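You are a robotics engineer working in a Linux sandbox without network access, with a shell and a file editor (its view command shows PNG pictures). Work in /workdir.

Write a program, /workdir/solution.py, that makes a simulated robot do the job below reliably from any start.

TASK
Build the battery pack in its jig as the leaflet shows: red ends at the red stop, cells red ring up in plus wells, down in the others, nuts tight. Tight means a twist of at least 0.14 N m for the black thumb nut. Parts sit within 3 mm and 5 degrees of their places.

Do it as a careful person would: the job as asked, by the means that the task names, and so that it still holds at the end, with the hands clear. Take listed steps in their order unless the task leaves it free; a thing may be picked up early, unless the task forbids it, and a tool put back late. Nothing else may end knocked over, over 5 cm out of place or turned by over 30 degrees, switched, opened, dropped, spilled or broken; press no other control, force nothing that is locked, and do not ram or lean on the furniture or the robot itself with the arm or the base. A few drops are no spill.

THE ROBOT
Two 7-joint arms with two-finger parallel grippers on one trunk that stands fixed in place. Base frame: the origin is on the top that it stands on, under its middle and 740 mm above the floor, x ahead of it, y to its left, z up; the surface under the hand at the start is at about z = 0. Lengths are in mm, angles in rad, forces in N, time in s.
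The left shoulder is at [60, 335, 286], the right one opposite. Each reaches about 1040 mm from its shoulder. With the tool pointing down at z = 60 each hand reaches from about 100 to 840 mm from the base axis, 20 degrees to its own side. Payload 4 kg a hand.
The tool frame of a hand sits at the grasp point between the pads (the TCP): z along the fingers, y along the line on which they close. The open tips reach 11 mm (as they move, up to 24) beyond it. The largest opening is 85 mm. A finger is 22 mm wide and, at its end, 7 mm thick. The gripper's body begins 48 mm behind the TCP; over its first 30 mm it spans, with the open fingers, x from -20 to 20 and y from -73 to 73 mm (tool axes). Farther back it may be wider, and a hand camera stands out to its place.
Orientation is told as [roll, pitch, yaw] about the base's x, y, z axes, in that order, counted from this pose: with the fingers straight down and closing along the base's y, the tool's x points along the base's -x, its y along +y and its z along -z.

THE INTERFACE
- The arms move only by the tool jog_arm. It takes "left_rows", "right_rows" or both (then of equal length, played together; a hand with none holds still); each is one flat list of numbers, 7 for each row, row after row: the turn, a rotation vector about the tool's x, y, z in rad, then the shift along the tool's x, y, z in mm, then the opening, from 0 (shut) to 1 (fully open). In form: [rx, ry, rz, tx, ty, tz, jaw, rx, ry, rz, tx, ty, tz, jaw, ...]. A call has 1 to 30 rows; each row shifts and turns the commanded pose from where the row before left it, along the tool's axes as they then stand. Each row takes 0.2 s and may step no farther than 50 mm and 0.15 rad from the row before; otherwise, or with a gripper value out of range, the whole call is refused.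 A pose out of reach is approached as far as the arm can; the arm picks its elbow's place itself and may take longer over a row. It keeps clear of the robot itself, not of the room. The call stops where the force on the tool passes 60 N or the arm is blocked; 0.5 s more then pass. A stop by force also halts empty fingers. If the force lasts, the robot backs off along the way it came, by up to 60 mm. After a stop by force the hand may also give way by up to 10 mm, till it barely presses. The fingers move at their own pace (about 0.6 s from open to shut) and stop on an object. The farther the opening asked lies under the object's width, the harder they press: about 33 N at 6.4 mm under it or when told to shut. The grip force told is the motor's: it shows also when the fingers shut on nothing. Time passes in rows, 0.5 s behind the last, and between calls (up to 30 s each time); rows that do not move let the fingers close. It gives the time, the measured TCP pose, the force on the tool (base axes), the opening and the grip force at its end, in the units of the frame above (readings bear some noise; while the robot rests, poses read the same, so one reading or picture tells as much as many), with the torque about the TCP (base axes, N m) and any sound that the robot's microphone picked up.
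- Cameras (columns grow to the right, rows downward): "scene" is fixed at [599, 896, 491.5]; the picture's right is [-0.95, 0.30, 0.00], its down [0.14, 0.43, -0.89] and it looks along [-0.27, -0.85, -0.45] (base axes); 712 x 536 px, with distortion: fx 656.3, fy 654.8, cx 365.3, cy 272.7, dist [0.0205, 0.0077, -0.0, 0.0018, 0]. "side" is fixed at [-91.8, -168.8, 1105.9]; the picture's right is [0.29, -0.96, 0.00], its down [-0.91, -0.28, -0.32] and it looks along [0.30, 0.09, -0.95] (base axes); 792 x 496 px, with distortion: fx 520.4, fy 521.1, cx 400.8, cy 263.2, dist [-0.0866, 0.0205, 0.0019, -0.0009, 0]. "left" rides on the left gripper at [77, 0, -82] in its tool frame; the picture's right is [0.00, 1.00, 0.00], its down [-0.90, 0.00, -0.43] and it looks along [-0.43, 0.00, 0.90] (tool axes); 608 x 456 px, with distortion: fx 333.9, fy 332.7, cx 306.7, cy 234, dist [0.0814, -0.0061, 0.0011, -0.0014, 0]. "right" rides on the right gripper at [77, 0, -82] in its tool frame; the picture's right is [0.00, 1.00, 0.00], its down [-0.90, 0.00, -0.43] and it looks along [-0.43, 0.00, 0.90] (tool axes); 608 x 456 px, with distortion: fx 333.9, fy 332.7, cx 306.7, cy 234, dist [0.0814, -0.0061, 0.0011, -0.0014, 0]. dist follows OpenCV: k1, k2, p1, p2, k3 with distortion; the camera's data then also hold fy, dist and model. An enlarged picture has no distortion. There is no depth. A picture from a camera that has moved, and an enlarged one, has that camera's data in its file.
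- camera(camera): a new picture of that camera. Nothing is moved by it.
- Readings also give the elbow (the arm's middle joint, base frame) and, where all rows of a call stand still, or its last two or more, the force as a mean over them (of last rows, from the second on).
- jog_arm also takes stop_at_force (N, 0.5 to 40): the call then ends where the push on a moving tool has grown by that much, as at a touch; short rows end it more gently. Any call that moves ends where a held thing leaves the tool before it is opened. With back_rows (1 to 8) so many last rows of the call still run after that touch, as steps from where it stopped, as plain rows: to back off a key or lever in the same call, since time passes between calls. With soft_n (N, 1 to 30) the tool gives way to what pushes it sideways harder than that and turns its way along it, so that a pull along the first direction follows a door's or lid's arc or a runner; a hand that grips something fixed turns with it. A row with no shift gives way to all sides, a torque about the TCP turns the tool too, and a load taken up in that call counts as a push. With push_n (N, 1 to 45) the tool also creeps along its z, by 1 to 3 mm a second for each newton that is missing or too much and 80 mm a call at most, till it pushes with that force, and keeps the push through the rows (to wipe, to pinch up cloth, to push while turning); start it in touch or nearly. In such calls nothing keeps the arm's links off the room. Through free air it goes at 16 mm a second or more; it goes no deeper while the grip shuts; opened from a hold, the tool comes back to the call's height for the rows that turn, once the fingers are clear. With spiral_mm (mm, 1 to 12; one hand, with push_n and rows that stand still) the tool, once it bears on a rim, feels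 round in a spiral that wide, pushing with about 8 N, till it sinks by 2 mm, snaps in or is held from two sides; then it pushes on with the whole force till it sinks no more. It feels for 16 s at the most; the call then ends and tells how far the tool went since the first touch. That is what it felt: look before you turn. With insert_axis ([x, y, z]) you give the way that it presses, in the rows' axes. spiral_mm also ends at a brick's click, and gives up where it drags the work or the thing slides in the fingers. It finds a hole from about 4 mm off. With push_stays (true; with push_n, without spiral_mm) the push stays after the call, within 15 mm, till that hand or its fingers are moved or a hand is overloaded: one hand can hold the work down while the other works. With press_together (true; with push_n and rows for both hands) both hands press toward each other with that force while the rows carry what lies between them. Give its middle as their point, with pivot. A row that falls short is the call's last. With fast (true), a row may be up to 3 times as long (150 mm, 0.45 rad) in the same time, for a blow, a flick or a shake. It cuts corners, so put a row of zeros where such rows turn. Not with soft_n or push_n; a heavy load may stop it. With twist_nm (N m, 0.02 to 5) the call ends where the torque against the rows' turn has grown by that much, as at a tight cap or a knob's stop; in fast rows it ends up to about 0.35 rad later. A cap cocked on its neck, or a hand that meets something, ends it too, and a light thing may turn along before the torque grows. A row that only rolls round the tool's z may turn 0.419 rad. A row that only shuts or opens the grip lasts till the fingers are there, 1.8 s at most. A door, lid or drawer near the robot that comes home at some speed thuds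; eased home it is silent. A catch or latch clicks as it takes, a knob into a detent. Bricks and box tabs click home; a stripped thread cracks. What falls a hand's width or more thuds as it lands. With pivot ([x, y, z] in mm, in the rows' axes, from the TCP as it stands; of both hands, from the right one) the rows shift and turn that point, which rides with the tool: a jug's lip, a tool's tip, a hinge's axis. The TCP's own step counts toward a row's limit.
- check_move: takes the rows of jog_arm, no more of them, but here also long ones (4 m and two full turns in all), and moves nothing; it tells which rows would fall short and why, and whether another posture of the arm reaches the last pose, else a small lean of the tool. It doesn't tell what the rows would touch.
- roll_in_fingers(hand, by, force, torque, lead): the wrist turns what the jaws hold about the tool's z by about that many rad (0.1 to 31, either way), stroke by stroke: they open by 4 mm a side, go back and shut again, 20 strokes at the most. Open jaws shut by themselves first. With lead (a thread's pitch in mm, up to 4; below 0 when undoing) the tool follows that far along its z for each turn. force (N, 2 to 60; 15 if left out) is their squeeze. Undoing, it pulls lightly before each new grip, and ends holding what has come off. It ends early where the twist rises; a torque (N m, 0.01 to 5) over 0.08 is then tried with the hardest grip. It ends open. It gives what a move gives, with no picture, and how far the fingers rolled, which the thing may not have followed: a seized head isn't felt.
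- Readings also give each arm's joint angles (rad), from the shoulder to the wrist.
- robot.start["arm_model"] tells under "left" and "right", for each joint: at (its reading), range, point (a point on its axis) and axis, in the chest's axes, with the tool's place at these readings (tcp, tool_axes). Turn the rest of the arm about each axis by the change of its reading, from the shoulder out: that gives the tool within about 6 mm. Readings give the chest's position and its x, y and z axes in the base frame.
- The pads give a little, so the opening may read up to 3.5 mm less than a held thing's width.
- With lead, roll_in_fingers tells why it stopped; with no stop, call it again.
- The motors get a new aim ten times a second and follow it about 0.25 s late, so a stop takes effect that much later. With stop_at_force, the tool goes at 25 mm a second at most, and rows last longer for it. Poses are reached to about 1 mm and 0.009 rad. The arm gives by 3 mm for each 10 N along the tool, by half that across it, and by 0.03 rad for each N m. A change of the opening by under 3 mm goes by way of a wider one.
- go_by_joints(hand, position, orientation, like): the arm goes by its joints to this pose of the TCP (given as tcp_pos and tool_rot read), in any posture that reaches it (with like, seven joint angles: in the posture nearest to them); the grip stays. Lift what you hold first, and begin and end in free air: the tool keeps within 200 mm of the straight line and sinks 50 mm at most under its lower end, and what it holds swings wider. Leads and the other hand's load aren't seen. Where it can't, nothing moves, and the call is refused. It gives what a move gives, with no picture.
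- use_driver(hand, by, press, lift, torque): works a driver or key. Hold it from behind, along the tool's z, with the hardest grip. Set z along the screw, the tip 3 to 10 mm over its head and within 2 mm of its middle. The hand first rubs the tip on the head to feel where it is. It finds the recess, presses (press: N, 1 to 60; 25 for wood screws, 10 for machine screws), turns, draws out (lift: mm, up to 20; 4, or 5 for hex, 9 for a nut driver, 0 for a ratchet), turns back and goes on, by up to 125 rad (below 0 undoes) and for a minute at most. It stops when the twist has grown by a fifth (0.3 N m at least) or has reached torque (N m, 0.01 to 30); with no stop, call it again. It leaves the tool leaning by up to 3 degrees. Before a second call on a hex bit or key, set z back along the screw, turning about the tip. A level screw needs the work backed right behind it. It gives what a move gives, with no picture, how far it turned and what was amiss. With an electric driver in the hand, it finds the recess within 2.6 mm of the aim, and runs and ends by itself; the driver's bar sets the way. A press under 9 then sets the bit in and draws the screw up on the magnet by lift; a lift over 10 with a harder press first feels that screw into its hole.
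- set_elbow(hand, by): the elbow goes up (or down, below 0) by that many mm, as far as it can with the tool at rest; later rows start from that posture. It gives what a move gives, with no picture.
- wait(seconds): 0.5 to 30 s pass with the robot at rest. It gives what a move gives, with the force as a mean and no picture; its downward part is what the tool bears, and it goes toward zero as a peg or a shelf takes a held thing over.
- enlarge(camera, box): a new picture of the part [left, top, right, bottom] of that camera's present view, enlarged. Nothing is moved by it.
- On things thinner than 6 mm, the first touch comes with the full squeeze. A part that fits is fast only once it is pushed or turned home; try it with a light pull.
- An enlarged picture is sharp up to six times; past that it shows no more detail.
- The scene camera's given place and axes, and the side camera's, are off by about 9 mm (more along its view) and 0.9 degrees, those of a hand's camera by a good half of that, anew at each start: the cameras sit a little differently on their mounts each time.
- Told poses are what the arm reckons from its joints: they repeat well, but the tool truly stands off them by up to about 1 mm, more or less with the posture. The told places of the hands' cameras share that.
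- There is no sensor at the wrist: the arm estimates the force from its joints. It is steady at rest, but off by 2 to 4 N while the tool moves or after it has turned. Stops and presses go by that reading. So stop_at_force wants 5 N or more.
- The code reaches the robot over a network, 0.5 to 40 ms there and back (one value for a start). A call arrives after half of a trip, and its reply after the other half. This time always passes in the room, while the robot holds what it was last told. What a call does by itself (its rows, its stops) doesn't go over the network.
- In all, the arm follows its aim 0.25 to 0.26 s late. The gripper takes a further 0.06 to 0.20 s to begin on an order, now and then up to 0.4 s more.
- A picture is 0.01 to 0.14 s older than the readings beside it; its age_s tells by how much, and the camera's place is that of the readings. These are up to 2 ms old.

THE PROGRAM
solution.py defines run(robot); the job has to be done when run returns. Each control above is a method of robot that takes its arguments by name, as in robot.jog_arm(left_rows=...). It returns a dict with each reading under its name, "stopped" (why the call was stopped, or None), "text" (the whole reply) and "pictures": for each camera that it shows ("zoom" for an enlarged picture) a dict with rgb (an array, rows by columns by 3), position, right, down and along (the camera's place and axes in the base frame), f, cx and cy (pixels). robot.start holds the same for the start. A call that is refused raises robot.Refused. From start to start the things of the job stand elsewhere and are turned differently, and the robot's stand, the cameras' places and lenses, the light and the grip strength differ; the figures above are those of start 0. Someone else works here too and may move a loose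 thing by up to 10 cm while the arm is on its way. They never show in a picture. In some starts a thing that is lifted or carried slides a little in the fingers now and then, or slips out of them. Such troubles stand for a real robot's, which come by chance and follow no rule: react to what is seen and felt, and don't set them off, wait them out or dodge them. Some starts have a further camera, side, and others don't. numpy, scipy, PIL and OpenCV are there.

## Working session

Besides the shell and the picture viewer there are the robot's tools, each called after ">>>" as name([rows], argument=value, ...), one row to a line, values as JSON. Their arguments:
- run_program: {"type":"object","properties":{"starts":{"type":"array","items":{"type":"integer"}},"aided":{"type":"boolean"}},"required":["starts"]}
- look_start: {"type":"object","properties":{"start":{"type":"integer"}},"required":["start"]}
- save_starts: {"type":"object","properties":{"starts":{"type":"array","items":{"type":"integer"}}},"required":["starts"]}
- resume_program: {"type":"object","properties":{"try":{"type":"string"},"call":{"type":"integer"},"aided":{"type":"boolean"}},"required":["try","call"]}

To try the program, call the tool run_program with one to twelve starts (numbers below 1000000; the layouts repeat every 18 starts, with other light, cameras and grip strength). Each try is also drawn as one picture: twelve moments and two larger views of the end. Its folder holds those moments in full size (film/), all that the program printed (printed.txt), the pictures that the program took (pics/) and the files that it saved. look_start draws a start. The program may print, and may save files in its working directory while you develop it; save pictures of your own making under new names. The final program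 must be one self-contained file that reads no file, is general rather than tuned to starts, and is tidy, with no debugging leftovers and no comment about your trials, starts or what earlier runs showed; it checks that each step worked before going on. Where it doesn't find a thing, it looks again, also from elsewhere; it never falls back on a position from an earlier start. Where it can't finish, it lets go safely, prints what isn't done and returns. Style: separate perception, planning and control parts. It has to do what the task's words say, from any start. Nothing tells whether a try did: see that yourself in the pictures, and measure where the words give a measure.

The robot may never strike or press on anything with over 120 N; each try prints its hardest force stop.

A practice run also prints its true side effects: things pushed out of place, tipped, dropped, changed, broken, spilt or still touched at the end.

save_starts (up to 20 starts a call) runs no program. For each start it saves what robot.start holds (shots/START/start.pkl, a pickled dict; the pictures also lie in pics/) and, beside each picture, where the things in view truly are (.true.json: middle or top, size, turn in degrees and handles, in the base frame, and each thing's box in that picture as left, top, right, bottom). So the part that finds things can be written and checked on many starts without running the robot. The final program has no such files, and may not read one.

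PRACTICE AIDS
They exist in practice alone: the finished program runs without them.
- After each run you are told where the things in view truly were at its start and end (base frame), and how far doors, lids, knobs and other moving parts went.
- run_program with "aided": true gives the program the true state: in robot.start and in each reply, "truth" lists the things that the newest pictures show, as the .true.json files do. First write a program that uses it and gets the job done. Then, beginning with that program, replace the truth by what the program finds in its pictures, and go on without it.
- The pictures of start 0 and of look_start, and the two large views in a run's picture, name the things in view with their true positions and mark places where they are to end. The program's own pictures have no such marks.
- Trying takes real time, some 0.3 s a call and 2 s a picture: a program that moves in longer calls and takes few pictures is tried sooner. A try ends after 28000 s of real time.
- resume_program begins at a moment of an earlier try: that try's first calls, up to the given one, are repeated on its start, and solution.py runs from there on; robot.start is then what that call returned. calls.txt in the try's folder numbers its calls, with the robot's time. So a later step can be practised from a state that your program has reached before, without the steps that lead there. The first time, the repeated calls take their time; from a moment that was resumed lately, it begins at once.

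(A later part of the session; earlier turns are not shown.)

```bash
cd /workdir && cat src/30_vision.py
```

```text
# =============================================================================
# Perception: pictures, colours, and fitting shapes to them
# =============================================================================

TABLE_RGB = np.array([50.0, 77.0, 76.0])

# Per colour, in a picture balanced on the table top: log(R/G), log(B/G) and
# log brightness as (mean, spread), and the correlation of the first two.
PALETTE = [
    (TABLE, (-0.38, 0.07), (-0.01, 0.04), (4.35, 0.30), 0.0),
    (GREY, (-0.02, 0.06), (0.04, 0.035), (4.45, 0.25), 0.0),
    (DARK, (0.0, 0.10), (0.02, 0.07), (3.55, 0.38), 0.0),
    (WHITE, (0.03, 0.05), (-0.05, 0.035), (4.95, 0.35), 0.0),
    (RED, (0.95, 0.22), (-0.10, 0.09), (4.75, 0.40), -0.5),
    (ORANGE, (0.55, 0.10), (-0.65, 0.20), (4.80, 0.45), -0.5),
    (COPPER, (0.85, 0.14), (-0.65, 0.22), (4.30, 0.45), -0.3),
    (BLUE, (-0.45, 0.17), (0.48, 0.10), (4.60, 0.45), -0.4),
    (MINT, (-0.42, 0.10), (-0.15, 0.04), (4.65, 0.35), 0.2),
    (GREEN, (-0.70, 0.15), (-0.37, 0.08), (4.30, 0.30), 0.8),
]


# How far a pixel of one colour (inner key) may pass for a surface of another, given shade and gloss.
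PASSES_FOR = {GREY: {DARK: 0.4, WHITE: 0.5}, DARK: {GREY: 0.3}, WHITE: {GREY: 0.4}, RED: {COPPER: 0.6, ORANGE: 0.2},
              ORANGE: {COPPER: 0.9, RED: 0.2}, COPPER: {ORANGE: 0.9, RED: 0.8}, MINT: {GREEN: 0.3}, GREEN: {MINT: 0.3},
              OTHER: dict.fromkeys(range(GREY, OTHER + 1), 0.5) | {TABLE: 0.3}}
LIKENESS = np.array([[PASSES_FOR.get(surface, {}).get(pixel, float(pixel == surface))
                      for surface in range(OTHER + 1)] for pixel in range(OTHER + 1)], np.float32)


def colour_odds(rgb):
    """Probability of each colour (last axis) for balanced RGB values."""
    logs = np.log(np.maximum(rgb, 0) + np.float32(6))
    features = logs[..., 0] - logs[..., 1], logs[..., 2] - logs[..., 1], logs.max(-1)
    odds = np.full(rgb.shape[:-1] + (OTHER + 1,), 0.3, np.float32)
    for colour, *bells, link in PALETTE:
        a, b, v = [(f - np.float32(mean)) / np.float32(spread) for f, (mean, spread) in zip(features, bells)]
        if colour == DARK:
            v = np.maximum(v, 0)
        squares = (a * a + b * b - 2 * link * a * b) / (1 - link * link) + v * v
        volume = math.prod(spread for _, spread in bells) * math.sqrt(1 - link * link)
        odds[..., colour] = (1 + squares / 10) ** -6.5 / volume
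    return odds / odds.sum(-1, keepdims=True)


def table_tone(rgb):
    """The table top's colour in a picture, or None where too little of it shows."""
    small = cv2.resize(rgb.astype(np.float32), None, fx=0.25, fy=0.25, interpolation=cv2.INTER_AREA) + 1
    red, blue = small[..., 0] / small[..., 1], small[..., 2] / small[..., 1]
    teal = (red > 0.5) & (red < 0.8) & (blue > 0.85) & (blue < 1.25) & (small[..., 1] > 30)
    return np.median(small[teal], axis=0) - 1 if teal.mean() > 0.1 else None


class View:
    """An undistorted, colour-balanced picture with its camera's pose."""

    def __init__(self, picture, tone, mount=None, station=None, wobble=(0.3, 0.001)):
        self.focal = np.array([picture["f"], picture.get("fy", picture["f"])], float)
        self.centre = np.array([picture["cx"], picture["cy"]], float)
        rgb = np.asarray(picture["rgb"], np.float32)
        if picture.get("dist") is not None:
            matrix = np.vstack([np.c_[np.diag(self.focal), self.centre], Z])
            rgb = cv2.undistort(rgb, matrix, np.asarray(picture["dist"], float))
        self.rgb = rgb * (TABLE_RGB / tone).astype(np.float32)
        self.size = np.array(rgb.shape[1::-1])
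        axes = Rotation.from_matrix(np.c_[picture["right"], picture["down"], picture["along"]]).as_matrix()
        self.told = pose(axes, picture["position"])
        self.pose = self.told if mount is None else self.told @ mount
        self.station, self.wobble = station, wobble
        self.robot = []
        self.blockers = Shape([])
        self._blurred, self._odds = {}, None

    @property
    def eye(self):
        return self.pose[:3, 3]

    @property
    def odds(self):
        if self._odds is None:
            self._odds = colour_odds(self.blurred(1.0))
        return self._odds

    def blurred(self, sigma):
        if sigma not in self._blurred:
            self._blurred[sigma] = cv2.GaussianBlur(self.rgb, (0, 0), sigma)
        return self._blurred[sigma]

    def project(self, points):
        local = carry(inv(self.pose), points)
        return local[..., :2] / np.maximum(local[..., 2:], 1.0) * self.focal + self.centre

    def rays(self, pixels):
        flat = (np.asarray(pixels, float) - self.centre) / self.focal
        return unit(np.concatenate([flat, np.ones_like(flat[..., :1])], -1)) @ self.pose[:3, :3].T

    def at_height(self, pixels, z):
        rays = self.rays(pixels)
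        return self.eye + rays * ((z - self.eye[2]) / np.minimum(rays[..., 2:], -0.02))

    def scale(self, point):
        """Pixels for each mm at a point."""
        return self.focal[0] / max((point - self.eye) @ self.pose[:3, 2], 20.0)

    def holds(self, pixels, rim=1.0):
        return ((pixels >= rim) & (pixels <= self.size - 1 - rim)).all(-1)

    def cast(self, shape, where, pixels):
        return shape.cast(carry(inv(where), self.eye), self.rays(pixels) @ where[:3, :3])

    def silhouette(self, bodies):
        """The pixels covered by convex bodies, each given by its corners."""
        mask = np.zeros(self.size[::-1], np.uint8)
        back = inv(self.pose)
        for corners in bodies:
            local = carry(back, corners)
            front, behind = local[local[:, 2] > 15], local[local[:, 2] <= 15]
            if len(front):
                share = (front[:, None, 2:] - 15) / (front[:, None, 2:] - behind[:, 2:])
                local = np.vstack([front, (front[:, None] + share * (behind - front[:, None])).reshape(-1, 3)])
                pixels = local[:, :2] / local[:, 2:] * self.focal + self.centre
                cv2.fillConvexPoly(mask, cv2.convexHull(np.round(pixels).astype(np.int32)), 1)
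        return mask > 0


@dataclass
class Guess:
    """A shape's pose to be fitted, with its spread along and about the axes of frame."""
    shape: Shape
    pose: np.ndarray
    spread: tuple
    frame: np.ndarray = field(default_factory=lambda: np.eye(4))
    support: float = 0.0
    count: int = 0
    doubt: np.ndarray = None


def visible_edges(view, guess, others):
    """Edge points of a guess that show as a change of colour: points, normals, colours on both sides."""
    shape, where = guess.shape, guess.pose
    scale = view.scale(where[:3, 3])
    points, tangents = shape.edges(carry(inv(where), view.eye), max(0.8, 6 / scale))
    world = carry(where, points)
    pixels = view.project(world)
    keep = view.holds(pixels, 4)
    points, tangents, world, pixels = points[keep], tangents[keep], world[keep], pixels[keep]
    normals = unit(view.project(world + tangents @ where[:3, :3].T * 0.1) - pixels)[:, ::-1] * [1, -1]
    ranges = np.linalg.norm(world - view.eye, axis=1)
    palette = np.r_[shape.colours, -1]
    sides = [view.cast(shape, where, pixels + normals * step) for step in (-0.3, 0.3, -2.0, 2.0)]
    colours = [palette[index] for _, index in sides]
    nearest = np.minimum(sides[0][0], sides[1][0])
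    keep = (np.abs(nearest - ranges) < 0.3 + 3 / scale + 3 / math.sqrt(scale)) & (colours[0] != colours[1])
    keep &= (colours[0] == colours[2]) & (colours[1] == colours[3])
    keep &= view.blockers.cast(view.eye, view.rays(pixels), 0.8)[0] > ranges - 1
    for other in others:
        keep &= view.cast(other.shape, other.pose, pixels)[0] > ranges - 1
    return points[keep], normals[keep], colours[0][keep], colours[1][keep]


def find_edges(view, pixels, normals, before, after, span):
    """Searches along each normal for the edge between two colours (-1: any but the other one)."""
    step = max(0.5, span / 14)
    pad = math.ceil(2.0 / step) if step < 1.5 else 2
    count = math.ceil(span / step) + pad + 1
    offsets = np.arange(-count, count + 1) * step
    line = pixels[:, None] + offsets[:, None] * normals[:, None]
    image = view.blurred(0.7 if step < 1.5 else 1.5)
    profile = 0
    for aside in (-1.5, 0, 1.5):
        spots = (line + aside * (normals[:, None, ::-1] * [1, -1])).astype(np.float32)
        profile = profile + cv2.remap(image, spots, None, cv2.INTER_CUBIC, borderMode=cv2.BORDER_REPLICATE) / 3
    slope = np.linalg.norm(profile[:, 2:] - profile[:, :-2], axis=2) / min(2 * step, 2.0)
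    slope = np.pad(slope, ((0, 0), (1, 1)))
    odds = colour_odds(profile)
    odds[..., ORANGE] = odds[..., COPPER] = odds[..., ORANGE] + odds[..., COPPER]
    odds[..., DARK] += 0.3 * odds[..., GREY]
    odds[..., GREY] += 0.3 * (odds[..., DARK] + odds[..., WHITE])
    odds[..., OTHER] = 0.5
    rows = np.arange(len(pixels))

    def fits(colour, opposite):
        own = odds[rows, :, np.where(colour < 0, opposite, colour)]
        return np.clip(np.where(colour[:, None] < 0, 1 - own, own), 0, 1) + 0.08

    inner = slice(pad, -pad)
    peak = (slope >= np.roll(slope, 1, 1)) & (slope >= np.roll(slope, -1, 1)) & (slope > 1.3)
    agree = fits(before, after)[:, :-2 * pad] * fits(after, before)[:, 2 * pad:]
    score = (peak * np.sqrt(slope))[:, inner] * agree * np.exp(-0.7 * (offsets[inner] / span) ** 2)
    best = score.argmax(1) + pad
    left, top, right = (slope[rows, best + k] for k in (-1, 0, 1))
    found = offsets[best] + step * 0.5 * (left - right) / np.minimum(left - 2 * top + right, -1e-6)
    trust = np.minimum(1, top / 4) * np.minimum(1, 4 * agree[rows, best - pad]) * (score.max(1) > 0)
    return pixels + found[:, None] * normals, trust


def fit(guesses, views, span):
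    """Moves the guesses, and within their wobble the cameras, until the shapes' edges lie on the
    pictures' edges. Span is how far off, in mm, the edges may lie to begin with."""
    stations = list(dict.fromkeys(view.station for view in views))
    anchors = [next(v for v in views if v.station == s) for s in stations]
    movers = guesses + anchors
    priors = [m.pose.copy() for m in movers]
    weights = [np.kron(np.eye(2), g.frame[:3, :3].T) / np.array(g.spread)[:, None] for g in guesses]
    weights += [np.diag(1 / np.repeat(view.wobble, 3)) for view in anchors]
    size = 6 * len(movers)
    spans = [span / 2.2 ** k for k in range(6) if span / 2.2 ** k > 0.35] + [0.3, 0.3]
    for span in spans:
        matches = []
        for (g, guess), view in itertools.product(enumerate(guesses), views):
            points, normals, before, after = visible_edges(view, guess, [o for o in guesses if o is not guess])
            if len(points) >= 6:
                scale = view.scale(guess.pose[:3, 3])
                reach = max(2.0, span * scale)
                edges, trust = find_edges(view, view.project(carry(guess.pose, points)), normals, before, after, reach)
                noise = math.hypot(0.3, 0.06 * scale, 0.1 * reach) * math.sqrt(max(1, len(points) / 40))
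                matches.append((g, view, points, normals, edges, trust, reach, noise))
        for softness in (1.0, 0.5, 0.3, 0.25):
            normal, pull = np.zeros((size, size)), np.zeros(size)
            tally = np.zeros((len(guesses), 2))
            for m, (mover, prior, weight) in enumerate(zip(movers, priors, weights)):
                block = slice(6 * m, 6 * m + 6)
                normal[block, block] = weight.T @ weight
                pull[block] = normal[block, block] @ between(mover.pose, prior)
            for g, view, points, normals, edges, trust, reach, noise in matches:
                world = carry(guesses[g].pose, points)
                local = carry(inv(view.pose), world)
                miss = ((edges - view.project(world)) * normals).sum(1)
                slant = normals * view.focal / local[:, 2:]
                slant = np.c_[slant, -(slant * local[:, :2]).sum(1) / local[:, 2]] @ view.pose[:3, :3].T
                rows = np.c_[slant, np.cross(world - guesses[g].pose[:3, 3], slant),
                             -slant, -np.cross(world - view.eye, slant)]
                share = trust / (1 + (miss / (softness * reach)) ** 2) ** 2 / noise ** 2
                index = np.r_[6 * g + np.arange(6), 6 * (len(guesses) + stations.index(view.station)) + np.arange(6)]
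                normal[np.ix_(index, index)] += rows.T @ (rows * share[:, None])
                pull[index] += rows.T @ (share * miss)
                tally[g] += ((np.abs(miss) < 0.6 * reach) & (trust > 0.15)).sum(), len(miss)
            steps = np.linalg.solve(normal, pull).reshape(-1, 6)
            for guess, step in zip(guesses, steps):
                guess.pose = moved(guess.pose, step)
            for view in views:
                view.pose = moved(view.pose, steps[len(guesses) + stations.index(view.station)])
    doubt = np.linalg.inv(normal)
    for g, guess in enumerate(guesses):
        guess.count = int(tally[g, 0])
        guess.support = tally[g, 0] / max(tally[g, 1], 1)
        guess.doubt = np.sqrt(np.diag(doubt)[6 * g:6 * g + 6])
    return doubt




def camera_mount(pairs):
    """How a hand's camera sits off its told place, from pairs of a whole view and close views of the open fingers."""
    wholes, closes = [whole for whole, _ in pairs], [view for _, views in pairs for view in views]
    best = 0.0, np.eye(4)
    for start, coarse in itertools.product((0, 4, -4), (True, False)):
        camera = shift(0, 0, start) @ CAMERA if coarse else shift(0, 0, start or 2) @ CAMERA @ best[1]
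        for views, span in ((wholes, 10.0), (closes, 2.0))[not coarse:]:
            for view in views:
                view.pose, view.station, view.wobble = camera, None, (7, 0.01)
            fingers = Guess(OPEN_FINGERS, np.eye(4), (1e-3,) * 3 + (1e-6,) * 3)
            fit([fingers], views, span)
            camera = views[0].pose
        best = max(best, (fingers.support, inv(CAMERA) @ camera), key=lambda found: found[0])
    return best
```

```bash
cd /workdir && cat src/40_world.py src/45_detection.py
```

```text
# =============================================================================
# Perception: what is where on the table
# =============================================================================

@dataclass(eq=False)
class Thing:
    kind: Kind
    pose: np.ndarray
    seated: bool = False

    @property
    def middle(self):
        return carry(self.pose, self.kind.middle)

    @property
    def skin(self):
        return carry(self.pose, self.kind.skin)


def fence(points):
    """The convex outline of points, as rows of inward normal and offset."""
    corners = cv2.convexHull(np.asarray(points, np.float32)[:, :2].copy())[:, 0].astype(float)
    normals = unit(np.roll(corners, -1, 0) - corners)[:, ::-1] * [-1, 1]
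    return np.c_[normals, -(normals * corners).sum(1)]


def depth_in(outline, points):
    return (points[..., :2] @ outline[:, :2].T + outline[:, 2]).min(-1)


def in_sight(camera, points, screen=None):
    """Which points on the table a hand's camera at that pose shows well."""
    local, ways = carry(inv(camera), points), points - camera[:3, 3]
    ranges = np.linalg.norm(ways, axis=1)
    good = (np.abs(local[:, :2]) * CAMERA_FOCAL < local[:, 2:] * (CAMERA_SIZE / 2 - 45)).all(1)
    good &= -ways[:, 2] > 0.68 * ranges
    if screen is not None:
        good[good] = screen.cast(camera[:3, 3], unit(ways[good]), 8.0)[0] > ranges[good] - 45
    return good


class World:
    """The things known so far, and how far the table reaches: walls may stand anywhere beyond it."""
    SHEET = (96, 121)
    GRID = np.c_[np.indices(SHEET).reshape(2, -1).T * 20.0 - (500, 1200), np.zeros(math.prod(SHEET))]

    def __init__(self, robot_ground):
        self.things = []
        self.robot_ground = robot_ground
        self.table_seen, self.glimpsed, self.searched = np.zeros((3, len(self.GRID)), bool)
        self.table = self.room = fence(robot_ground)
        self.table_corners = robot_ground * [1, 1, 0]

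    def of(self, kind):
        return [thing for thing in self.things if thing.kind is kind]

    def loose(self, kind=None):
        return [t for t in self.things if t.kind in PARTS and not t.seated and kind in (None, t.kind)]

    @property
    def floor(self):
        """Until the tall leaflet is found, the arms stay above its height."""
        return 0.0 if self.of(LEAFLET) else 285.0

    def solids(self, without=()):
        return [s for thing in self.things if thing not in without for s in placed(thing.pose, thing.kind.solids)]

    def levels(self, view, pixel):
        """The heights on which a thing seen at a pixel may lie."""
        ray = view.rays([pixel])
        reach = Shape(self.solids()).cast(view.eye, ray)[0][0]
        top = view.eye[2] + reach * ray[0, 2] if reach < np.inf else 0
        return [0, 7, 18] + [top] * bool(25 < top < 130)

    def laid_flat(self, thing, where):
        """The nearest pose in which a thing rests level on what is known to be under it, or None."""
        kind = thing.kind
        where = kind.unspun(where)
        up = max(kind.ups, key=lambda u: abs(where[2, :3] @ u) if kind.twins is HALF_TURN and not u[2] else where[2, :3] @ u)
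        up = up * np.sign(where[2, :3] @ up)
        if where[2, :3] @ up < 0.97:
            return None
        middle = carry(where, kind.middle)
        where = shift(middle) @ pose(swing(where[:3, :3] @ up, Z)) @ shift(-middle) @ where
        skin = carry(where, kind.skin)
        foot = skin[skin[:, 2] < skin[:, 2].min() + 1.5]
        under = Shape(s for s in self.solids([thing]) if s.pose[2, 3] < foot[0, 2] + 5)
        eye = middle + 1e4 * Z
        rays = unit(foot - eye)
        tops = np.maximum(eye[2] + under.cast(eye, rays)[0] * rays[:, 2], 0)
        bearing = foot[tops > tops.max() - 1]
        if len(bearing) < len(foot) and not np.all([(bearing - middle) @ ray_of(k * PI / 6) > 1.5
                                                    for k in range(12)] @ np.ones(len(bearing))):
            return None
        drop = skin[:, 2].min() - tops.max()
        return shift(0, 0, -drop) @ where if abs(drop) < 8 else None

    def inside(self, points):
        return depth_in(self.room, points) + 20

    def table_points(self, rim=0.0):
        return self.GRID[depth_in(self.table, self.GRID) > rim]

    def unsearched(self):
        """Points of the table, and of the unknown around it, that no picture has shown well yet."""
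        depth = depth_in(self.table, self.GRID)
        return self.GRID[~self.searched & ((depth > 0) | (depth > -150) & ~self.glimpsed)]

    def chart(self, view):
        """Notes what a view shows of the table top, and widens the known room by it."""
        screen = Shape(view.robot + [s for t in self.things if t.kind in TALL for s in placed(t.pose, t.kind.solids)])
        self.searched |= in_sight(view.pose, self.GRID, screen)
        pixels, ways = view.project(self.GRID), unit(self.GRID - view.eye)
        shown = view.holds(pixels, 3) & (ways[:, 2] < -0.35) & (ways @ view.pose[:3, 2] > 0)
        shown[shown] = np.isinf(screen.cast(view.eye, ways[shown], 8.0)[0])
        self.glimpsed |= shown & (ways[:, 2] < -0.5)
        columns, rows = np.round(pixels[shown]).astype(int).T
        top = cv2.erode((view.odds[..., TABLE] > 0.6).astype(np.uint8), np.ones((3, 3), np.uint8))
        self.table_seen[shown] |= top[rows, columns] > 0
        solid = cv2.morphologyEx(self.table_seen.reshape(self.SHEET).astype(np.uint8), cv2.MORPH_OPEN, np.ones((2, 2)))
        _, labels, stats, _ = cv2.connectedComponentsWithStats(solid)
        points = self.GRID[((labels > 0) & (stats[labels, cv2.CC_STAT_AREA] > 25)).ravel()]
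        if len(points):
            self.table, self.room = fence(points), fence(np.vstack([points, self.robot_ground]))
            self.table_corners = points[depth_in(self.table, points) < 0.1]
class Evidence:
    """For each pixel of a view: by how much each colour would explain it better than what is known."""

    def __init__(self, view, world):
        self.view = view
        self.likeness = view.odds @ LIKENESS
        self.robot = view.silhouette(solid.corners(4.0) for solid in view.robot)
        self.table = view.silhouette([world.table_corners])
        self.plates, self.taken = np.zeros_like(self.robot), self.robot.copy()
        for thing in world.things:
            self.explain(thing)

    def explain(self, thing):
        solids = placed(thing.pose, thing.kind.shape.bulk)
        if thing.kind in PLATES:
            self.plates |= self.view.silhouette([solids.pop(0).corners(2.0)])
        self.taken |= self.view.silhouette(solid.corners(12.0 if thing.kind in TALL else 1.0) for solid in solids)
        self.__dict__.pop("gains", None)

    def gains(self):
        odds = self.view.odds
        known = odds[..., TABLE] + np.where(self.table, self.plates * odds[..., GREY],
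                                            odds[..., GREY] + odds[..., DARK] + odds[..., WHITE])
        gains = self.likeness - known[..., None] - np.float32(0.15)
        gains[self.taken] = 0.25 * (self.likeness[self.taken] - 1)
        gains[self.robot] = 0
        return np.pad(gains, ((1, 1), (1, 1), (0, 0)))

    def blobs(self, kind, world):
        """Unexplained patches of a kind's key colour: their areas, and points on them."""
        mask = (self.gains[1:-1, 1:-1, kind.key] > 0.45).astype(np.uint8)
        count, labels, stats, middles = cv2.connectedComponentsWithStats(
            cv2.morphologyEx(mask, cv2.MORPH_OPEN, np.ones((3, 3))))
        height = min(kind.key_middle[2], 40)
        for index, spot in enumerate(self.view.at_height(middles, height)):
            area = stats[index, cv2.CC_STAT_AREA] / self.view.scale(spot) ** 2
            if index and area > 0.035 * kind.key_area and depth_in(world.table, spot) > -25:
                yield area, np.argwhere(labels == index)[:, ::-1]

    def merit(self, spot, radius):
        """How openly and how steeply the view shows the table round a spot."""
        pixels = self.view.project(spot + radius * np.array([0 * X, X, Y, -X, -Y]))
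        columns, rows = np.round(pixels[self.view.holds(pixels)]).astype(int).T
        return (~self.robot[rows, columns]).sum() / 5 * unit(self.view.eye - spot)[2]

    def sample(self, kind, poses):
        """Where a kind's surface patches fall at each pose, and how much of the picture each covers."""
        view, surface = self.view, kind.surface
        frames = (inv(view.pose) @ poses).astype(np.float32)
        points = frames[:, :3, :3] @ surface.points.T.astype(np.float32) + frames[:, :3, 3:]
        normals = frames[:, :3, :3] @ surface.normals.T.astype(np.float32)
        depths = np.maximum(points[:, 2], 30)
        shares = np.maximum(-(points * normals).sum(1), 0) * surface.areas.astype(np.float32) / depths ** 3
        columns, rows = (np.clip(points[:, k] / depths * view.focal[k] + view.centre[k] + 1.5, 0, view.size[k] + 1)
                         .astype(np.int32) for k in (0, 1))
        return rows, columns, shares

    def score(self, kind, poses, near):
        """The area, at the distance of near, that a kind explains at each pose."""
        rows, columns, shares = self.sample(kind, poses)
        depth = self.view.focal[0] / self.view.scale(near)
        return (self.gains[rows, columns, kind.surface.colours] * shares).sum(1) * depth ** 2

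    def match(self, kind, where):
        """Which shares of a kind at a pose lie open to view, and show their own colour there."""
        rows, columns, shares = (found[0] for found in self.sample(kind, where[None]))
        shares = shares / max(shares.sum(), 1e-12) * np.pad(~self.taken, 1)[rows, columns]
        gains = self.gains[rows, columns, kind.surface.colours]
        return shares.sum(), shares @ (gains > 0.15)


def trial_poses(kind, view, pixels, levels, random):
    """Resting poses in which a kind's key colour falls on a patch of pixels."""
    keys = kind.surface.points[kind.surface.colours == kind.key]
    batches = []
    for up, level in itertools.product(kind.ups, levels):
        rest = shift(0, 0, level) @ kind.resting(up)
        count = 24 if kind.round and abs(up[2]) else 144 if kind.size < 100 else 288
        poses = np.tile(rest, (count, 1, 1))
        poses[:, :3] = spins(2, np.arange(count) * 2 * PI / count) @ rest[:3]
        anchors, targets = keys[random.integers(len(keys), size=count)], pixels[random.integers(len(pixels), size=count)]
        blend = (np.arange(count) % 4 / 3)[:, None]
        anchors = kind.key_middle + blend * (anchors - kind.key_middle)
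        targets = pixels.mean(0) + blend * (targets - pixels.mean(0))
        anchors = np.einsum("nij,nj->ni", poses[:, :3, :3], anchors) + poses[:, :3, 3]
        poses[:, :2, 3] += (view.at_height(targets, anchors[:, 2:]) - anchors)[:, :2]
        batches.append(poses)
    return np.vstack(batches)


def climb(kind, start, score, random, rounds, reach):
    """Improves a pose by trying many small changes of it; returns its score and the pose."""
    upright = kind not in PARTS
    arms = carry(start, kind.skin) - carry(start, kind.middle)
    for stride in reach * 0.72 ** np.arange(rounds):
        axes = start[:3, :3]
        levers = np.sqrt((np.cross(arms[:, None], axes.T) ** 2).sum(2).mean(0))
        steps = random.normal(size=(40, 6)) * stride * (random.random((40, 6)) < 0.6)
        steps[:, 3:] = np.clip(steps[:, 3:] / np.maximum(levers, 25), -0.3, 0.3) @ axes.T
        steps *= (1, 1, 0, 0, 0, 1) if upright else (1, 1, 0.6, 0.6, 0.6, 1)
        steps[0] = 0
        middle = carry(start, kind.middle)

        def changed(by):
            poses = np.tile(start, (len(by), 1, 1))
            poses[:, :3, 3] -= middle
            poses[:, :3] = Rotation.from_rotvec(by[:, 3:]).as_matrix() @ poses[:, :3]
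            poses[:, :3, 3] += middle + by[:, :3]
            return poses

        order = np.argsort(-score(changed(steps)))
        finalists = changed(np.array([steps[order[:count]].mean(0) for count in (1, 3, 8)]))
        scores = score(finalists)
        start = finalists[scores.argmax()]
    return scores.max(), start


def search(kind, trials, evidence, random):
    """The pose near one of the trials that explains the views best, with its score."""
    near = (trials @ np.r_[kind.middle, 1])[:, :3].mean(0)
    ups = np.array([twin[:3, :3] @ up for up in kind.ups for twin in kind.twins])
    hull = kind.skin[::3].T

    def score(poses):
        lean = 1 - (poses[:, 2, :3] @ ups.T).max(1)
        sunk = np.maximum(-(poses[:, 2, :3] @ hull).min(1) - poses[:, 2, 3] - 1, 0)
        found = sum(e.score(kind, poses, near) for e in evidence) / len(evidence)
        return found / kind.face - 0.5 * lean - 0.02 * sunk - 0.03 * (poses[:, 2, 2] < 0.7)

    starts = []
    for index in np.argsort(-score(trials))[:60]:
        if len(starts) < 5 and not any(kind.alike(trials[index], start, 25 + kind.size / 8, 0.5) for start in starts):
            starts.append(trials[index])
    reach = 4 + kind.size / 25
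    climbed = sorted((climb(kind, start, score, random, 5, reach) for start in starts), key=lambda c: -c[0])
    return max((climb(kind, start, score, random, 8, reach / 2) for value, start in climbed[:2]
                if value > climbed[0][0] - 0.15), key=lambda c: c[0])


def refit(thing, views, world, span):
    """Fits a thing's edges to views, lying flat if what is under it allows that; returns the fit's support."""
    kind, others = thing.kind, world.solids([thing])
    for view in views:
        view.blockers = Shape(view.robot + others)

    def fitted(start, spread):
        guess, cameras = Guess(kind.shape, start, spread), [view.pose for view in views]
        fit([guess], views, span)
        for view, camera in zip(views, cameras):
            view.pose = camera
        return guess

    flat = (6, 6, 0.3, 0.002, 0.002, 0.1)
    best = fitted(thing.pose, (6, 6, 5, 0.12, 0.12, 0.1) if kind in PARTS else flat)
    resting = world.laid_flat(thing, best.pose) if kind in PARTS else None
    if resting is not None:
        level = fitted(resting, flat)
        best = level if level.support > best.support - 0.1 else best
    thing.pose = kind.unspun(best.pose)
    return best.support


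def detect(world, views, kinds):
    """Adds to the world the missing things of these kinds that the views show."""
    random = np.random.default_rng(len(world.things))
    evidence = [Evidence(view, world) for view in views]
    for kind in kinds:
        tried, found = [], []
        while len(world.of(kind)) < kind.count:
            blobs = [(area, pixels, e) for e in evidence for area, pixels in e.blobs(kind, world)]
            for area, pixels, seen_in in sorted(blobs, key=lambda b: abs(math.log(b[0] / (0.3 * kind.key_area))))[:14]:
                spot = seen_in.view.at_height(pixels.mean(0), min(kind.key_middle[2], 40))
                if any(norm((spot - old)[:2]) < 10 + kind.size / 12 for old in tried):
                    continue
                tried.append(spot)
                best = sorted(evidence, key=lambda e: -e.merit(spot, kind.size / 2))[:3]
                best = [e for e in best if e is seen_in or e.merit(spot, kind.size / 2) > 0.25] or [seen_in]
                levels = world.levels(seen_in.view, pixels.mean(0)) if kind in PARTS else [0]
                score, where = search(kind, trial_poses(kind, seen_in.view, pixels, levels, random), best, random)
                found.append((score, Thing(kind, where), best))
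            accepted = False
            for score, thing, best in sorted(found, key=lambda f: -f[0]):
                open_share, agreeing = np.sum([e.match(kind, thing.pose) for e in best], axis=0)
                ok = score > 0.15 and open_share > 0.45 and agreeing > 0.6 * open_share and len(world.of(kind)) < kind.count
                before = thing.pose
                support = refit(thing, [e.view for e in best], world, 4.0) if ok else 0
                DEBUG.append((kind.name, thing.middle.round(), round(score, 2), len(best), round(open_share, 2), round(agreeing / max(open_share, .01), 2), round(support, 2), ok))
                if ok:
                    world.things.append(thing)
                    accepted = True
                    for e in evidence:
                        e.explain(thing)
            found = []
            if not accepted:
                break
DEBUG = []
```

```bash
cd /workdir && cat src/50_planning.py
```

```text
# =============================================================================
# Planning: postures, clearance, routes, viewpoints and ways to handle a part
# =============================================================================

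CLUTTER_TOP = 125.0          # no part reaches this high, wherever it may have been moved to
MAX_LEAN = 0.86              # of the tool from the vertical, near the table


def lean_of(tools):
    return np.arccos(np.clip(-tools[..., 2, 2], -1, 1))


class Chain:
    """An arm's kinematics. At zero readings it points up, its joints turning about z and y by turns."""
    SWIVELS = np.array([0.0, 0.35, -0.35, 0.75, -0.75, 1.15, -1.15])

    def __init__(self, model, chest):
        self.low, self.high = np.array(model["range"], float).T
        points, axes = carry(chest, model["point"]), unit(model["axis"]) @ chest[:3, :3].T
        tool = chest @ pose(Rotation.from_matrix(np.transpose(model["tool_axes"])).as_matrix(), model["tcp"])
        for j in reversed(range(7)):
            back = shift(points[j]) @ turn(axes[j], -model["at"][j]) @ shift(-points[j])
            points[j + 1:], axes[j + 1:] = carry(back, points[j + 1:]), axes[j + 1:] @ back[:3, :3].T
            tool = back @ tool
        self.signs = np.sign(axes.sum(1))
        self.points, self.tool = np.vstack([points, tool[:3, 3]]), tool[:3, :3]
        self.shoulder = np.r_[points[0, :2], points[1, 2]]

    def forward(self, joints):
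        """Elbows, wrists and tool poses for joint angles (last axis)."""
        angles = np.asarray(joints) * self.signs
        rotation, places = np.eye(3), [self.points[0]]
        for j, link in enumerate(np.diff(self.points, axis=0)):
            rotation = rotation @ spins(2 - j % 2, angles[..., j])
            places.append(places[-1] + rotation @ link)
        tools = np.zeros(angles.shape[:-1] + (4, 4))
        tools[..., :3, :3], tools[..., :3, 3], tools[..., 3, 3] = rotation @ self.tool, places[7], 1
        return places[3], places[5], tools

    def solve(self, tools):
        """Joint angles of several postures for each tool pose, and how strained each is (inf: impossible)."""
        upper, fore = np.diff(self.points[[1, 3, 5], 2])
        out, back = self.points[2, 1] - self.points[0, 1], self.points[5, 1] - self.points[2, 1]
        wrists = tools[:, :3, 3] - tools[:, :3, 2] * (self.points[7, 2] - self.points[5, 2]) - self.shoulder
        level, rise = np.hypot(wrists[:, :1], wrists[:, 1:2]), wrists[:, 2:]
        swivel = np.broadcast_to(self.SWIVELS, (len(tools), len(self.SWIVELS)))
        aside = 0.0
        for _ in range(3):
            squares = level ** 2 + rise ** 2 - upper ** 2 - fore ** 2 - back ** 2 - out ** 2 - 2 * out * aside
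            elbow = np.arccos(np.clip(squares / (2 * upper * fore) + 0 * swivel, -1, 1))
            aside = fore * np.sin(elbow) * np.sin(swivel) + back * np.cos(swivel)
        ahead = fore * np.sin(elbow) * np.cos(swivel) - back * np.sin(swivel)
        skew = np.arcsin(np.clip((aside + out) / level, -1, 1))
        first = wrap(np.arctan2(wrists[:, 1:2], wrists[:, :1]) - skew)
        second = np.arctan2(level * np.cos(skew), rise) - np.arctan2(ahead, upper + fore * np.cos(elbow))
        forearm = spins(2, first) @ spins(1, second) @ spins(2, swivel) @ spins(1, elbow)
        rest = np.swapaxes(forearm, -1, -2) @ tools[:, None, :3, :3] @ self.tool.T
        joints = self.signs * np.stack([first, second, swivel, elbow, np.arctan2(rest[..., 1, 2], rest[..., 0, 2]),
                                        np.arccos(np.clip(rest[..., 2, 2], -1, 1)),
                                        np.arctan2(rest[..., 2, 1], -rest[..., 2, 0])], -1)
        joints = np.concatenate([joints, wrap(joints * [1, 1, 1, 1, 1, -1, 1] + [0, 0, 0, 0, PI, 0, PI])], 1)
        slack = np.minimum(joints - self.low, self.high - joints) - [0.2, 0.1, 0.2, 0.04, 0.2, 0.05, 0.2]
        slack[..., 3] = np.minimum(slack[..., 3], joints[..., 3] - 0.25)
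        strain = (np.abs(joints) @ [0.1, 0, 0.7, 0, 0.25, 0, 0.03] + 2 * np.maximum(0.3 - slack, 0).sum(-1)
                  + 4 * np.maximum(0.4 - np.abs(joints[..., 5]), 0))
        possible = (slack > 0).all(-1) & np.tile(np.abs(skew) < 1.2, 2)
        return joints, np.where(possible, strain, np.inf)

    def solids(self, joints, opening):
        elbow, wrist, tool = self.forward(joints)
        links = [(self.shoulder, elbow, 55), (elbow, wrist, 50), (wrist, carry(tool, -195 * Z), 46)]
        return placed(tool, hand_solids(opening)) + [rod(a - 40 * unit(b - a), b + 5 * unit(b - a), radius, WHITE)
                                                     for a, b, radius in links]

    def column(self):
        x, y, z = self.shoulder
        return [peg(x, y, (0, z + 50), 48, WHITE), box((x - 64, x), (y - 24, y + 24), (0, 110), WHITE)]


@dataclass
class Reach:
    """How an arm comes to a tool pose: by joints to a hover, then along a straight line."""
    arm: "Arm"
    tool: np.ndarray
    hover: np.ndarray
    joints: np.ndarray
    opening: float
    cost: float


@dataclass
class Pick:
    thing: "Thing"
    twin: np.ndarray
    grip: Grip
    reach: Reach


@dataclass
class Handover:
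    """The giver's joint angles, and how the taker comes to its grip."""
    joints: np.ndarray
    reach: Reach
    grip: Grip


def cheapest(costs, attempt, patience):
    """Tries the candidates in order of their least cost, and returns the best result."""
    best = None
    for index in np.argsort(costs)[:patience]:
        if not costs[index] < (best[0] if best else np.inf):
            break
        found = attempt(index)
        if found and (not best or costs[index] + found[0] < best[0]):
            best = costs[index] + found[0], found[1]


class Planner:
    def __init__(self, world, arms):
        self.world, self.arms = world, arms

    def other(self, arm):
        return next(a for a in self.arms if a is not arm)

    def fixtures(self):
        return CAMERA_MAST + [solid for arm in self.arms for solid in arm.chain.column()]

    def scenery(self, without=(), extra=()):
        return Shape([s for s in self.world.solids(without) if not s.mark] + self.fixtures() + list(extra))

    # ---- clearance ----

    def clearance(self, arm, joints, opening, scenery, load=None, floor=0.0):
        """For each posture, the room to spare around the arm, its hand and the points of its load."""
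        probes, wants = hand_probes(round(opening))
        if load is not None:
            probes, wants = np.vstack([probes, load]), np.r_[wants, np.zeros(len(load))]
        wants = np.r_[wants, np.full(17, 62.0)]
        result = []
        for elbow, wrist, tool in zip(*arm.chain.forward(np.reshape(joints, (-1, 7)))):
            hand = carry(tool, probes)
            limbs = np.vstack([np.linspace(arm.chain.shoulder, elbow, 10)[4:], np.linspace(elbow, wrist, 8)[1:],
                               np.linspace(wrist, carry(tool, -190 * Z), 5)[1:]])
            points = np.vstack([hand, limbs])
            gaps = np.r_[scenery.distance(hand, 45.0), scenery.distance(limbs, 100.0)]
            gaps = np.minimum(gaps, np.minimum(points[:, 2] - floor, self.world.inside(points)))
            result.append((gaps - wants).min())
        return np.array(result)

    def descents(self, tools, heights):
        """Hover poses over tool poses, such that the way down passes between the pads."""
        ways = unit(Z - tools[:, 2, 1:2] * tools[:, :3, 1])
        hovers = tools.copy()
        hovers[:, :3, 3] += ways * np.reshape(heights, (-1, 1))
        return hovers

    def postures(self, arm, tools, hovers):
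        """Joint angles at the tool poses and at their hovers, and the cost of each posture."""
        (low, low_strain), (high, high_strain) = arm.chain.solve(tools), arm.chain.solve(hovers)
        cost = (low_strain + high_strain) / 2 + 0.06 * np.abs(high - arm.joints).sum(-1)
        return low, high, np.where(np.abs(high - low).max(-1) < 1.1, cost, np.inf)

    def approach_room(self, arm, low, high, length, opening, scenery):
        """The room on the last stretch to a tool pose, or None where the hand would bump."""
        if self.clearance(arm, low, opening, scenery)[0] < 0.1:
            return None
        steps = np.array([9, 22, 40, 65, 95, 130, 170]) / length
        rooms = self.clearance(arm, low + np.outer(np.r_[steps[steps < 0.9], 1], high - low), opening, scenery)
        return rooms.min() if rooms.min() > 1.0 and rooms[-1] > 6 else None

    # ---- routes ----

    def home(self, arm):
        """A folded posture, high and as far to the arm's own side as the room allows."""
        side = np.sign(arm.chain.shoulder[1])
        bearings = side * np.radians(np.arange(80, -41, -10))
        tools = np.array([shift(arm.chain.shoulder * [1, 1, 0] + 330 * ray_of(b) + 400 * Z)
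                          @ turn(Z, b + PI) @ pose(DOWN) for b in bearings])
        joints = arm.chain.solve(tools)[0][:, 0]
        rooms = self.clearance(arm, joints, FULL_OPENING, self.scenery())
        return joints[np.argmax(np.minimum(rooms, 25))]

    def route(self, arm, goal, scenery):
        """Postures to pass on the way to goal, or None."""
        start, load, floor = arm.joints, arm.load(), self.world.floor
        ends = [min(8.0, room - 1.5) for room in self.clearance(arm, [start, goal], arm.opening, scenery, load, floor)]

        def clear(a, b):
            places = arm.chain.forward(np.linspace(a, b, 8))[2]
            travel = sum(norm(between(p, q) * np.repeat((1, 150), 3)) for p, q in itertools.pairwise(places))
            shares = np.linspace(0, 1, int(travel / 30) + 3)
            for share in shares[np.argsort(np.abs(shares - 0.5))]:
                near = ([ends[0]] if a is start and share * travel < 120 else []) + (
                    [ends[1]] if b is goal and (1 - share) * travel < 120 else [])
                room = self.clearance(arm, a + share * (b - a), arm.opening, scenery, load, floor)[0]
                if room < min(near + [8.0]):
                    return False
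            return True

        def raised(joints, height):
            tool = arm.chain.forward(joints)[2]
            inward = unit((arm.chain.shoulder - tool[:3, 3]) * [1, 1, 0])
            for pull in (0, 60, 140):
                options, strain = arm.chain.solve((shift(height * Z + pull * inward) @ tool)[None])
                change = np.where(np.isfinite(strain[0]), np.abs(options[0] - joints).max(1), np.inf)
                if change.min() < 1.3:
                    return options[0, change.argmin()]
            return joints

        middles = [[], [(start + goal) / 2]] + [[np.r_[share * start[0] + (1 - share) * goal[0], arm.home[1:6],
                                                       (start[6] + goal[6]) / 2]] for share in (0.5, 1, 0)]
        for middle, height in itertools.product(middles, (0, 50, 130, 240)):
            vias = [raised(via, height) for via in middle if height or len(middle) == 1]
            for ways in ([vias], [vias, [raised(start, height)] + vias + [raised(goal, height)]])[height > 0]:
                if all(clear(a, b) for a, b in itertools.pairwise([start] + ways + [goal])):
                    return ways + [goal]
        return None

    # ---- looking ----

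    def lookout(self, spots, least):
        """An arm and its joint angles for a picture from high up of at least so many spots, or None."""
        options = []
        for arm in self.arms:
            side = np.sign(arm.chain.shoulder[1])
            tools = []
            for bearing, radius, yaw, pitch in itertools.product(
                    side * np.radians(np.arange(-90, 136, 15)), (280, 410, 540), (PI, PI / 2, -PI / 2), (0, 0.45, 0.85)):
                rotation = (turn(Z, bearing + yaw) @ turn(Y, pitch))[:3, :3] @ DOWN
                eye = arm.chain.shoulder * [1, 1, 0] + radius * ray_of(bearing) + 470 * Z
                tools.append(pose(rotation, eye - rotation @ CAMERA[:3, 3]))
            joints, strain = arm.chain.solve(np.array(tools))
            effort = 0.1 * strain + 0.05 * np.abs(joints - arm.joints).sum(-1)
            options += [(arm, tool, angles[cost.argmin()], cost.min())
                        for tool, angles, cost in zip(tools, joints, effort) if cost.min() < np.inf]
        counts = np.array([in_sight(tool @ CAMERA, spots).sum() for _, tool, _, _ in options])
        sceneries = {arm: self.scenery(extra=self.other(arm).parked()) for arm in self.arms}
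        screens = [s for t in self.world.things if t.kind in TALL for s in placed(t.pose, t.kind.solids)]

        def attempt(index):
            arm, tool, joints, _ = options[index]
            if self.clearance(arm, joints, FULL_OPENING, sceneries[arm], None, 285.0)[0] < 12:
                return None
            screen = Shape(screens + self.fixtures() + arm.chain.solids(joints, FULL_OPENING)
                           + self.other(arm).solids())
            count = in_sight(tool @ CAMERA, spots, screen).sum()
            return count >= least and (math.log(counts[index] / count), (arm, joints))

        costs = np.array([option[3] for option in options]) - np.log(np.maximum(counts, 1))
        return cheapest(np.where(counts >= least, costs, np.inf), attempt, 400)

    def viewpoint(self, arms, targets, ranges, slant=0.3, unlike=(), extra=(), without=(), need=0.7):
        """An arm and its joint angles for a good look at targets: from about slant off the
        vertical, and from another side than the lines of sight in unlike."""
        focus = targets.mean(0)
        sight = unit(Z - 0.33 * X)
        tools, costs = [], []
        for yaw, pitch, (rank, distance) in itertools.product(
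                np.arange(12) * PI / 6, (0.3, 0, -0.3, -0.6, -0.85, 0.65, 0.95, 1.25), enumerate(ranges)):
            rotation = (turn(Z, yaw) @ turn(Y, pitch))[:3, :3] @ DOWN
            way = rotation @ sight
            tools.append(pose(rotation, focus - way * distance - rotation @ CAMERA[:3, 3]))
            costs.append(0.5 * rank + 2 * abs(math.acos(-way[2]) - slant)
                         + sum(5 * max(0, 0.75 - math.acos(min(1, way @ old))) for old in unlike))
        tools = np.array(tools)
        solved = [arm.chain.solve(tools) for arm in arms]
        totals = np.array([np.array(costs)[:, None] + 0.5 * strain + 0.12 * np.abs(joints - arm.joints).sum(-1)
                           for arm, (joints, strain) in zip(arms, solved)])
        sceneries = [self.scenery(extra=list(extra) or self.other(arm).parked()) for arm in arms]
        screen = self.scenery(without, extra)

        def attempt(index):
            a, t = divmod(index, len(tools))
            arm, joints = arms[a], solved[a][0][t, totals[a, t].argmin()]
            eye = carry(tools[t], CAMERA[:3, 3])
            seen = (screen.cast(eye, unit(targets - eye))[0] > np.linalg.norm(targets - eye, axis=1) - 8).mean()
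            if seen < need or self.clearance(arm, joints, FULL_OPENING, sceneries[a], None, self.world.floor) < 10:
                return None
            return 2 * (1 - seen), (arm, joints)

        return cheapest(totals.min(2).ravel(), attempt, 250)

    # ---- handling ----

    def put(self, arm, kind, grip, seat, without=()):
        """How an arm with that grip brings a part upright to its seat in the pack, or None."""
        tools = seat @ np.array(kind.twins) @ grip.pose
        if lean_of(tools[0]) > (0.12 if kind is NUT else 0.62):
            return None
        drop = carry(seat, kind.skin)[:, 2].min()
        hovers = tools.copy()
        hovers[:, 2, 3] += CLUTTER_TOP + 20 - drop
        low, high, costs = self.postures(arm, tools, hovers)
        costs += 1.5 * np.abs(tools[:, :3, 1] @ seat[:3, 0])[:, None]
        if kind is NUT:
            costs += 0.4 * np.abs(low[..., 6])
        scenery = self.scenery(without, self.other(arm).parked())

        def attempt(t):
            k = costs[t].argmin()
            room = self.approach_room(arm, low[t, k], high[t, k], CLUTTER_TOP + 20 - drop, grip.width + 8, scenery)
            return room and (0.05 * max(0, 8 - room),
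                             Reach(arm, tools[t], hovers[t], high[t, k], grip.width + 8, costs[t, k]))

        return cheapest(costs.min(1), attempt, 12)

    def handover(self, giver, kind, grip, seat, without=()):
        """How the other arm takes a part over in a grip that suits its seat, or None."""
        taker = self.other(giver)
        giving = Shape(placed(grip.pose, hand_solids(grip.width + 14)))
        options = []
        for wanted in (g for g in kind.grips if lean_of(seat @ g.pose) < 0.01):
            probes, wants = hand_probes(round(wanted.width + 20))
            for twin in kind.twins[::3] if kind.round else kind.twins:
                taking = twin @ wanted.pose
                if all((giving.distance(carry(taking @ shift(-back * Z), probes)) - wants).min() > 3
                       for back in (0, 20, 45)):
                    options.append((wanted.cost + abs(taking[:3, 1] @ grip.pose[:3, 1]), taking, wanted))
        options.sort(key=lambda option: option[0])
        options = [o for o in options[:4] if self.put(taker, kind, Grip(o[1], o[2].width), seat, without)]
        if not options:
            return None

        toward = np.sign(giver.chain.shoulder[1]) * PI / 2
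        turns = [turn(Z, toward + swerve) @ turn(Y, PI / 2 + dip) @ turn(Z, roll) for swerve, dip, roll in
                 itertools.product((0, -0.5, 0.5), (0, 0.5, 0.9, 1.3), np.arange(8) * PI / 4)]
        places = [np.array(p, float) for p in itertools.product((260, 340, 420, 500), (0, -110, 110), (215, 280, 350))]
        places = sorted(places, key=lambda p: p[2] / 150 + abs(p[1]) / 300
                        + 0.02 * max(0, 130 - norm((p - seat[:3, 3])[:2])))
        scenery = [s for s in self.scenery(without).solids]
        for place in places:
            takes = np.array([shift(place) @ t for t in turns for _ in options])
            gives = takes @ np.array([inv(taking) @ grip.pose for _ in turns for _, taking, _ in options])
            hovers = takes @ shift(-70 * Z)
            low, high, costs = self.postures(taker, takes, hovers)
            held, strain = giver.chain.solve(gives)
            strain += 0.06 * np.abs(held - giver.joints).sum(-1)
            totals = costs.min(1) + strain.min(1) + np.tile([o[0] for o in options], len(turns))

            def attempt(t):
                k, joints = costs[t].argmin(), held[t, strain[t].argmin()]
                _, taking, wanted = options[t % len(options)]
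                limbs = giver.chain.solids(joints, grip.width)[-3:]
                rooms = np.r_[self.clearance(giver, joints, grip.width, Shape(scenery), None, CLUTTER_TOP),
                              self.clearance(taker, [low[t, k], high[t, k]], FULL_OPENING, Shape(scenery + limbs),
                                             None, CLUTTER_TOP)]
                reach = Reach(taker, takes[t], hovers[t], high[t, k], wanted.width + 20, 0)
                return rooms.min() > 15 and (0, Handover(joints, reach, Grip(taking, wanted.width)))

            found = cheapest(np.where(totals < 5, totals, np.inf), attempt, 15)
            if found:
                return found
        return None

    def best_rest(self, kind, grip):
        """The most nearly upright rest that a part in that grip can be set down in: its rank, which
        side is up, and by how much the part must lean so that the tool does not."""
        ups = [Z] + [twin[:3, :3] @ up for up in kind.ups[1:] for twin in kind.twins]
        for up in sorted(ups, key=lambda u: (-round(u[2]), u @ grip.pose[:3, 2])):
            excess = math.acos(np.clip(-up @ grip.pose[:3, 2], -1, 1)) - MAX_LEAN
            if excess < (0.3 if kind in (LINK, NUT) else 0):
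                return 1 - round(up[2]), up, max(excess, 0)
        return 3, None, None

    def set_down(self, arm, kind, grip, seat, without=()):
        """How an arm puts a part on a free spot of the table, where both arms can reach it if may be."""
        _, up, excess = self.best_rest(kind, grip)
        if up is None:
            return None
        lying = kind.resting(up)
        along = (lying @ grip.pose)[:3, 2]
        lying = turn(unit(np.cross(along, -Z)), excess) @ lying
        bodies = np.vstack([carry(lying, kind.skin), carry(lying @ grip.pose, hand_probes(round(grip.width))[0])])
        lying = shift(0, 0, 0.3 - bodies[:, 2].min()) @ lying

        scenery = self.scenery(without, self.other(arm).parked())
        spots = self.world.table_points(25.0)
        spots = spots[(self.world.inside(spots) > 150) & (np.linalg.norm(spots - seat[:3, 3], axis=1) < 600)]
        half = kind.size / 2 - 15 if kind.size > 100 else 0
        yaws = np.arange(12) * PI / 6
        rooms = np.array([np.min([scenery.distance(spots + step * half * ray_of(yaw) + 5 * Z, 90.0) + wanted
                                  for step, wanted in ((-1, 22), (-0.5, 12), (0, 0), (0.5, 12), (1, 22))], 0)
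                          for yaw in yaws[:6]] * 2).T
        spans = np.array([np.linalg.norm((spots - a.chain.shoulder)[:, :2], axis=1) for a in self.arms])
        awkward = np.minimum(np.maximum(np.abs(spans - 480) - 160, 0) / 30, 2).sum(0)
        costs = (awkward + np.linalg.norm(spots - seat[:3, 3], axis=1) / 500)[:, None] + np.maximum(70 - rooms, 0) / 10
        costs[(rooms < 36) | (np.abs(spans - 480).min(0) > 200)[:, None]] = np.inf
        chosen = [np.unravel_index(i, costs.shape) for i in np.argsort(costs, None)[:1500]]
        tools = np.array([shift(spots[s]) @ turn(Z, yaws[y]) @ lying @ grip.pose for s, y in chosen])
        hovers = tools.copy()
        hovers[:, 2, 3] += CLUTTER_TOP + 15
        low, high, strain = self.postures(arm, tools, hovers)
        scenery = Shape(scenery.solids)

        def attempt(t):
            k = strain[t].argmin()
            rooms = self.clearance(arm, np.linspace(low[t, k], high[t, k], 6), grip.width + 14, scenery, None, -4.0)
            return rooms.min() > 2 and (0, Reach(arm, tools[t], hovers[t], high[t, k], grip.width + 14, 0))

        return cheapest(np.array([costs[c] for c in chosen]) + strain.min(1), attempt, 60)

    def picks(self, thing, arms, allowed, patience=120):
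        """The best way to pick a thing up; allowed tells the extra cost of an arm and grip (None: no use)."""
        kind = thing.kind
        pairs = list(itertools.product(kind.twins, kind.grips))
        tools = thing.pose @ np.array([twin @ grip.pose for twin, grip in pairs])
        tips = np.array([[x, y * (g.width / 2 + 12), tip_reach(g.width), 1] for _, g in pairs
                         for x in (-11, 11) for y in (-1, 1)]).reshape(len(pairs), 4, 4)
        lowest = np.einsum("nj,nkj->nk", tools[:, 2], tips).min(1)
        keep = np.nonzero((lean_of(tools) < MAX_LEAN + 0.05) & (lowest > 0) & (np.abs(tools[:, 2, 1]) < 0.6))[0]
        if not len(keep):
            return None
        tools, pairs = tools[keep], [pairs[i] for i in keep]
        heights = CLUTTER_TOP + 15 - np.minimum(lowest[keep], max(0.0, carry(thing.pose, kind.skin)[:, 2].min()))
        hovers = self.descents(tools, heights)
        solved = [self.postures(arm, tools, hovers) for arm in arms]
        plain = np.array([g.cost for _, g in pairs]) + 2 * np.abs(tools[:, 2, 1])
        totals = np.array([costs.min(1) + plain for _, _, costs in solved])
        sceneries = [(self.scenery(extra=self.other(arm).parked()), self.scenery([thing])) for arm in arms]
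        extras = {}
        for a, t in zip(*np.nonzero(np.isfinite(totals))):
            key = a, pairs[t][1]
            if key not in extras:
                extras[key] = allowed(arms[a], pairs[t][1])
            totals[a, t] += np.inf if extras[key] is None else extras[key]

        def attempt(index):
            a, t = divmod(index, len(tools))
            arm, (low, high, costs), (twin, grip) = arms[a], solved[a], pairs[t]
            k = costs[t].argmin()
            if self.clearance(arm, low[t, k], grip.width, sceneries[a][1])[0] < 0.1:
                return None
            for extra, spare in ((0.0, 22), (0.5, 14), (1.2, 9)):
                room = self.approach_room(arm, low[t, k], high[t, k], heights[t], grip.width + spare, sceneries[a][0])
                if room:
                    reach = Reach(arm, tools[t], hovers[t], high[t, k], grip.width + spare, totals[a, t] + extra)
                    return extra + 0.3 * max(0, min(6, spare / 2 - 1) - room), Pick(thing, twin, grip, reach)
            return None

        return cheapest(totals.ravel(), attempt, patience)
```

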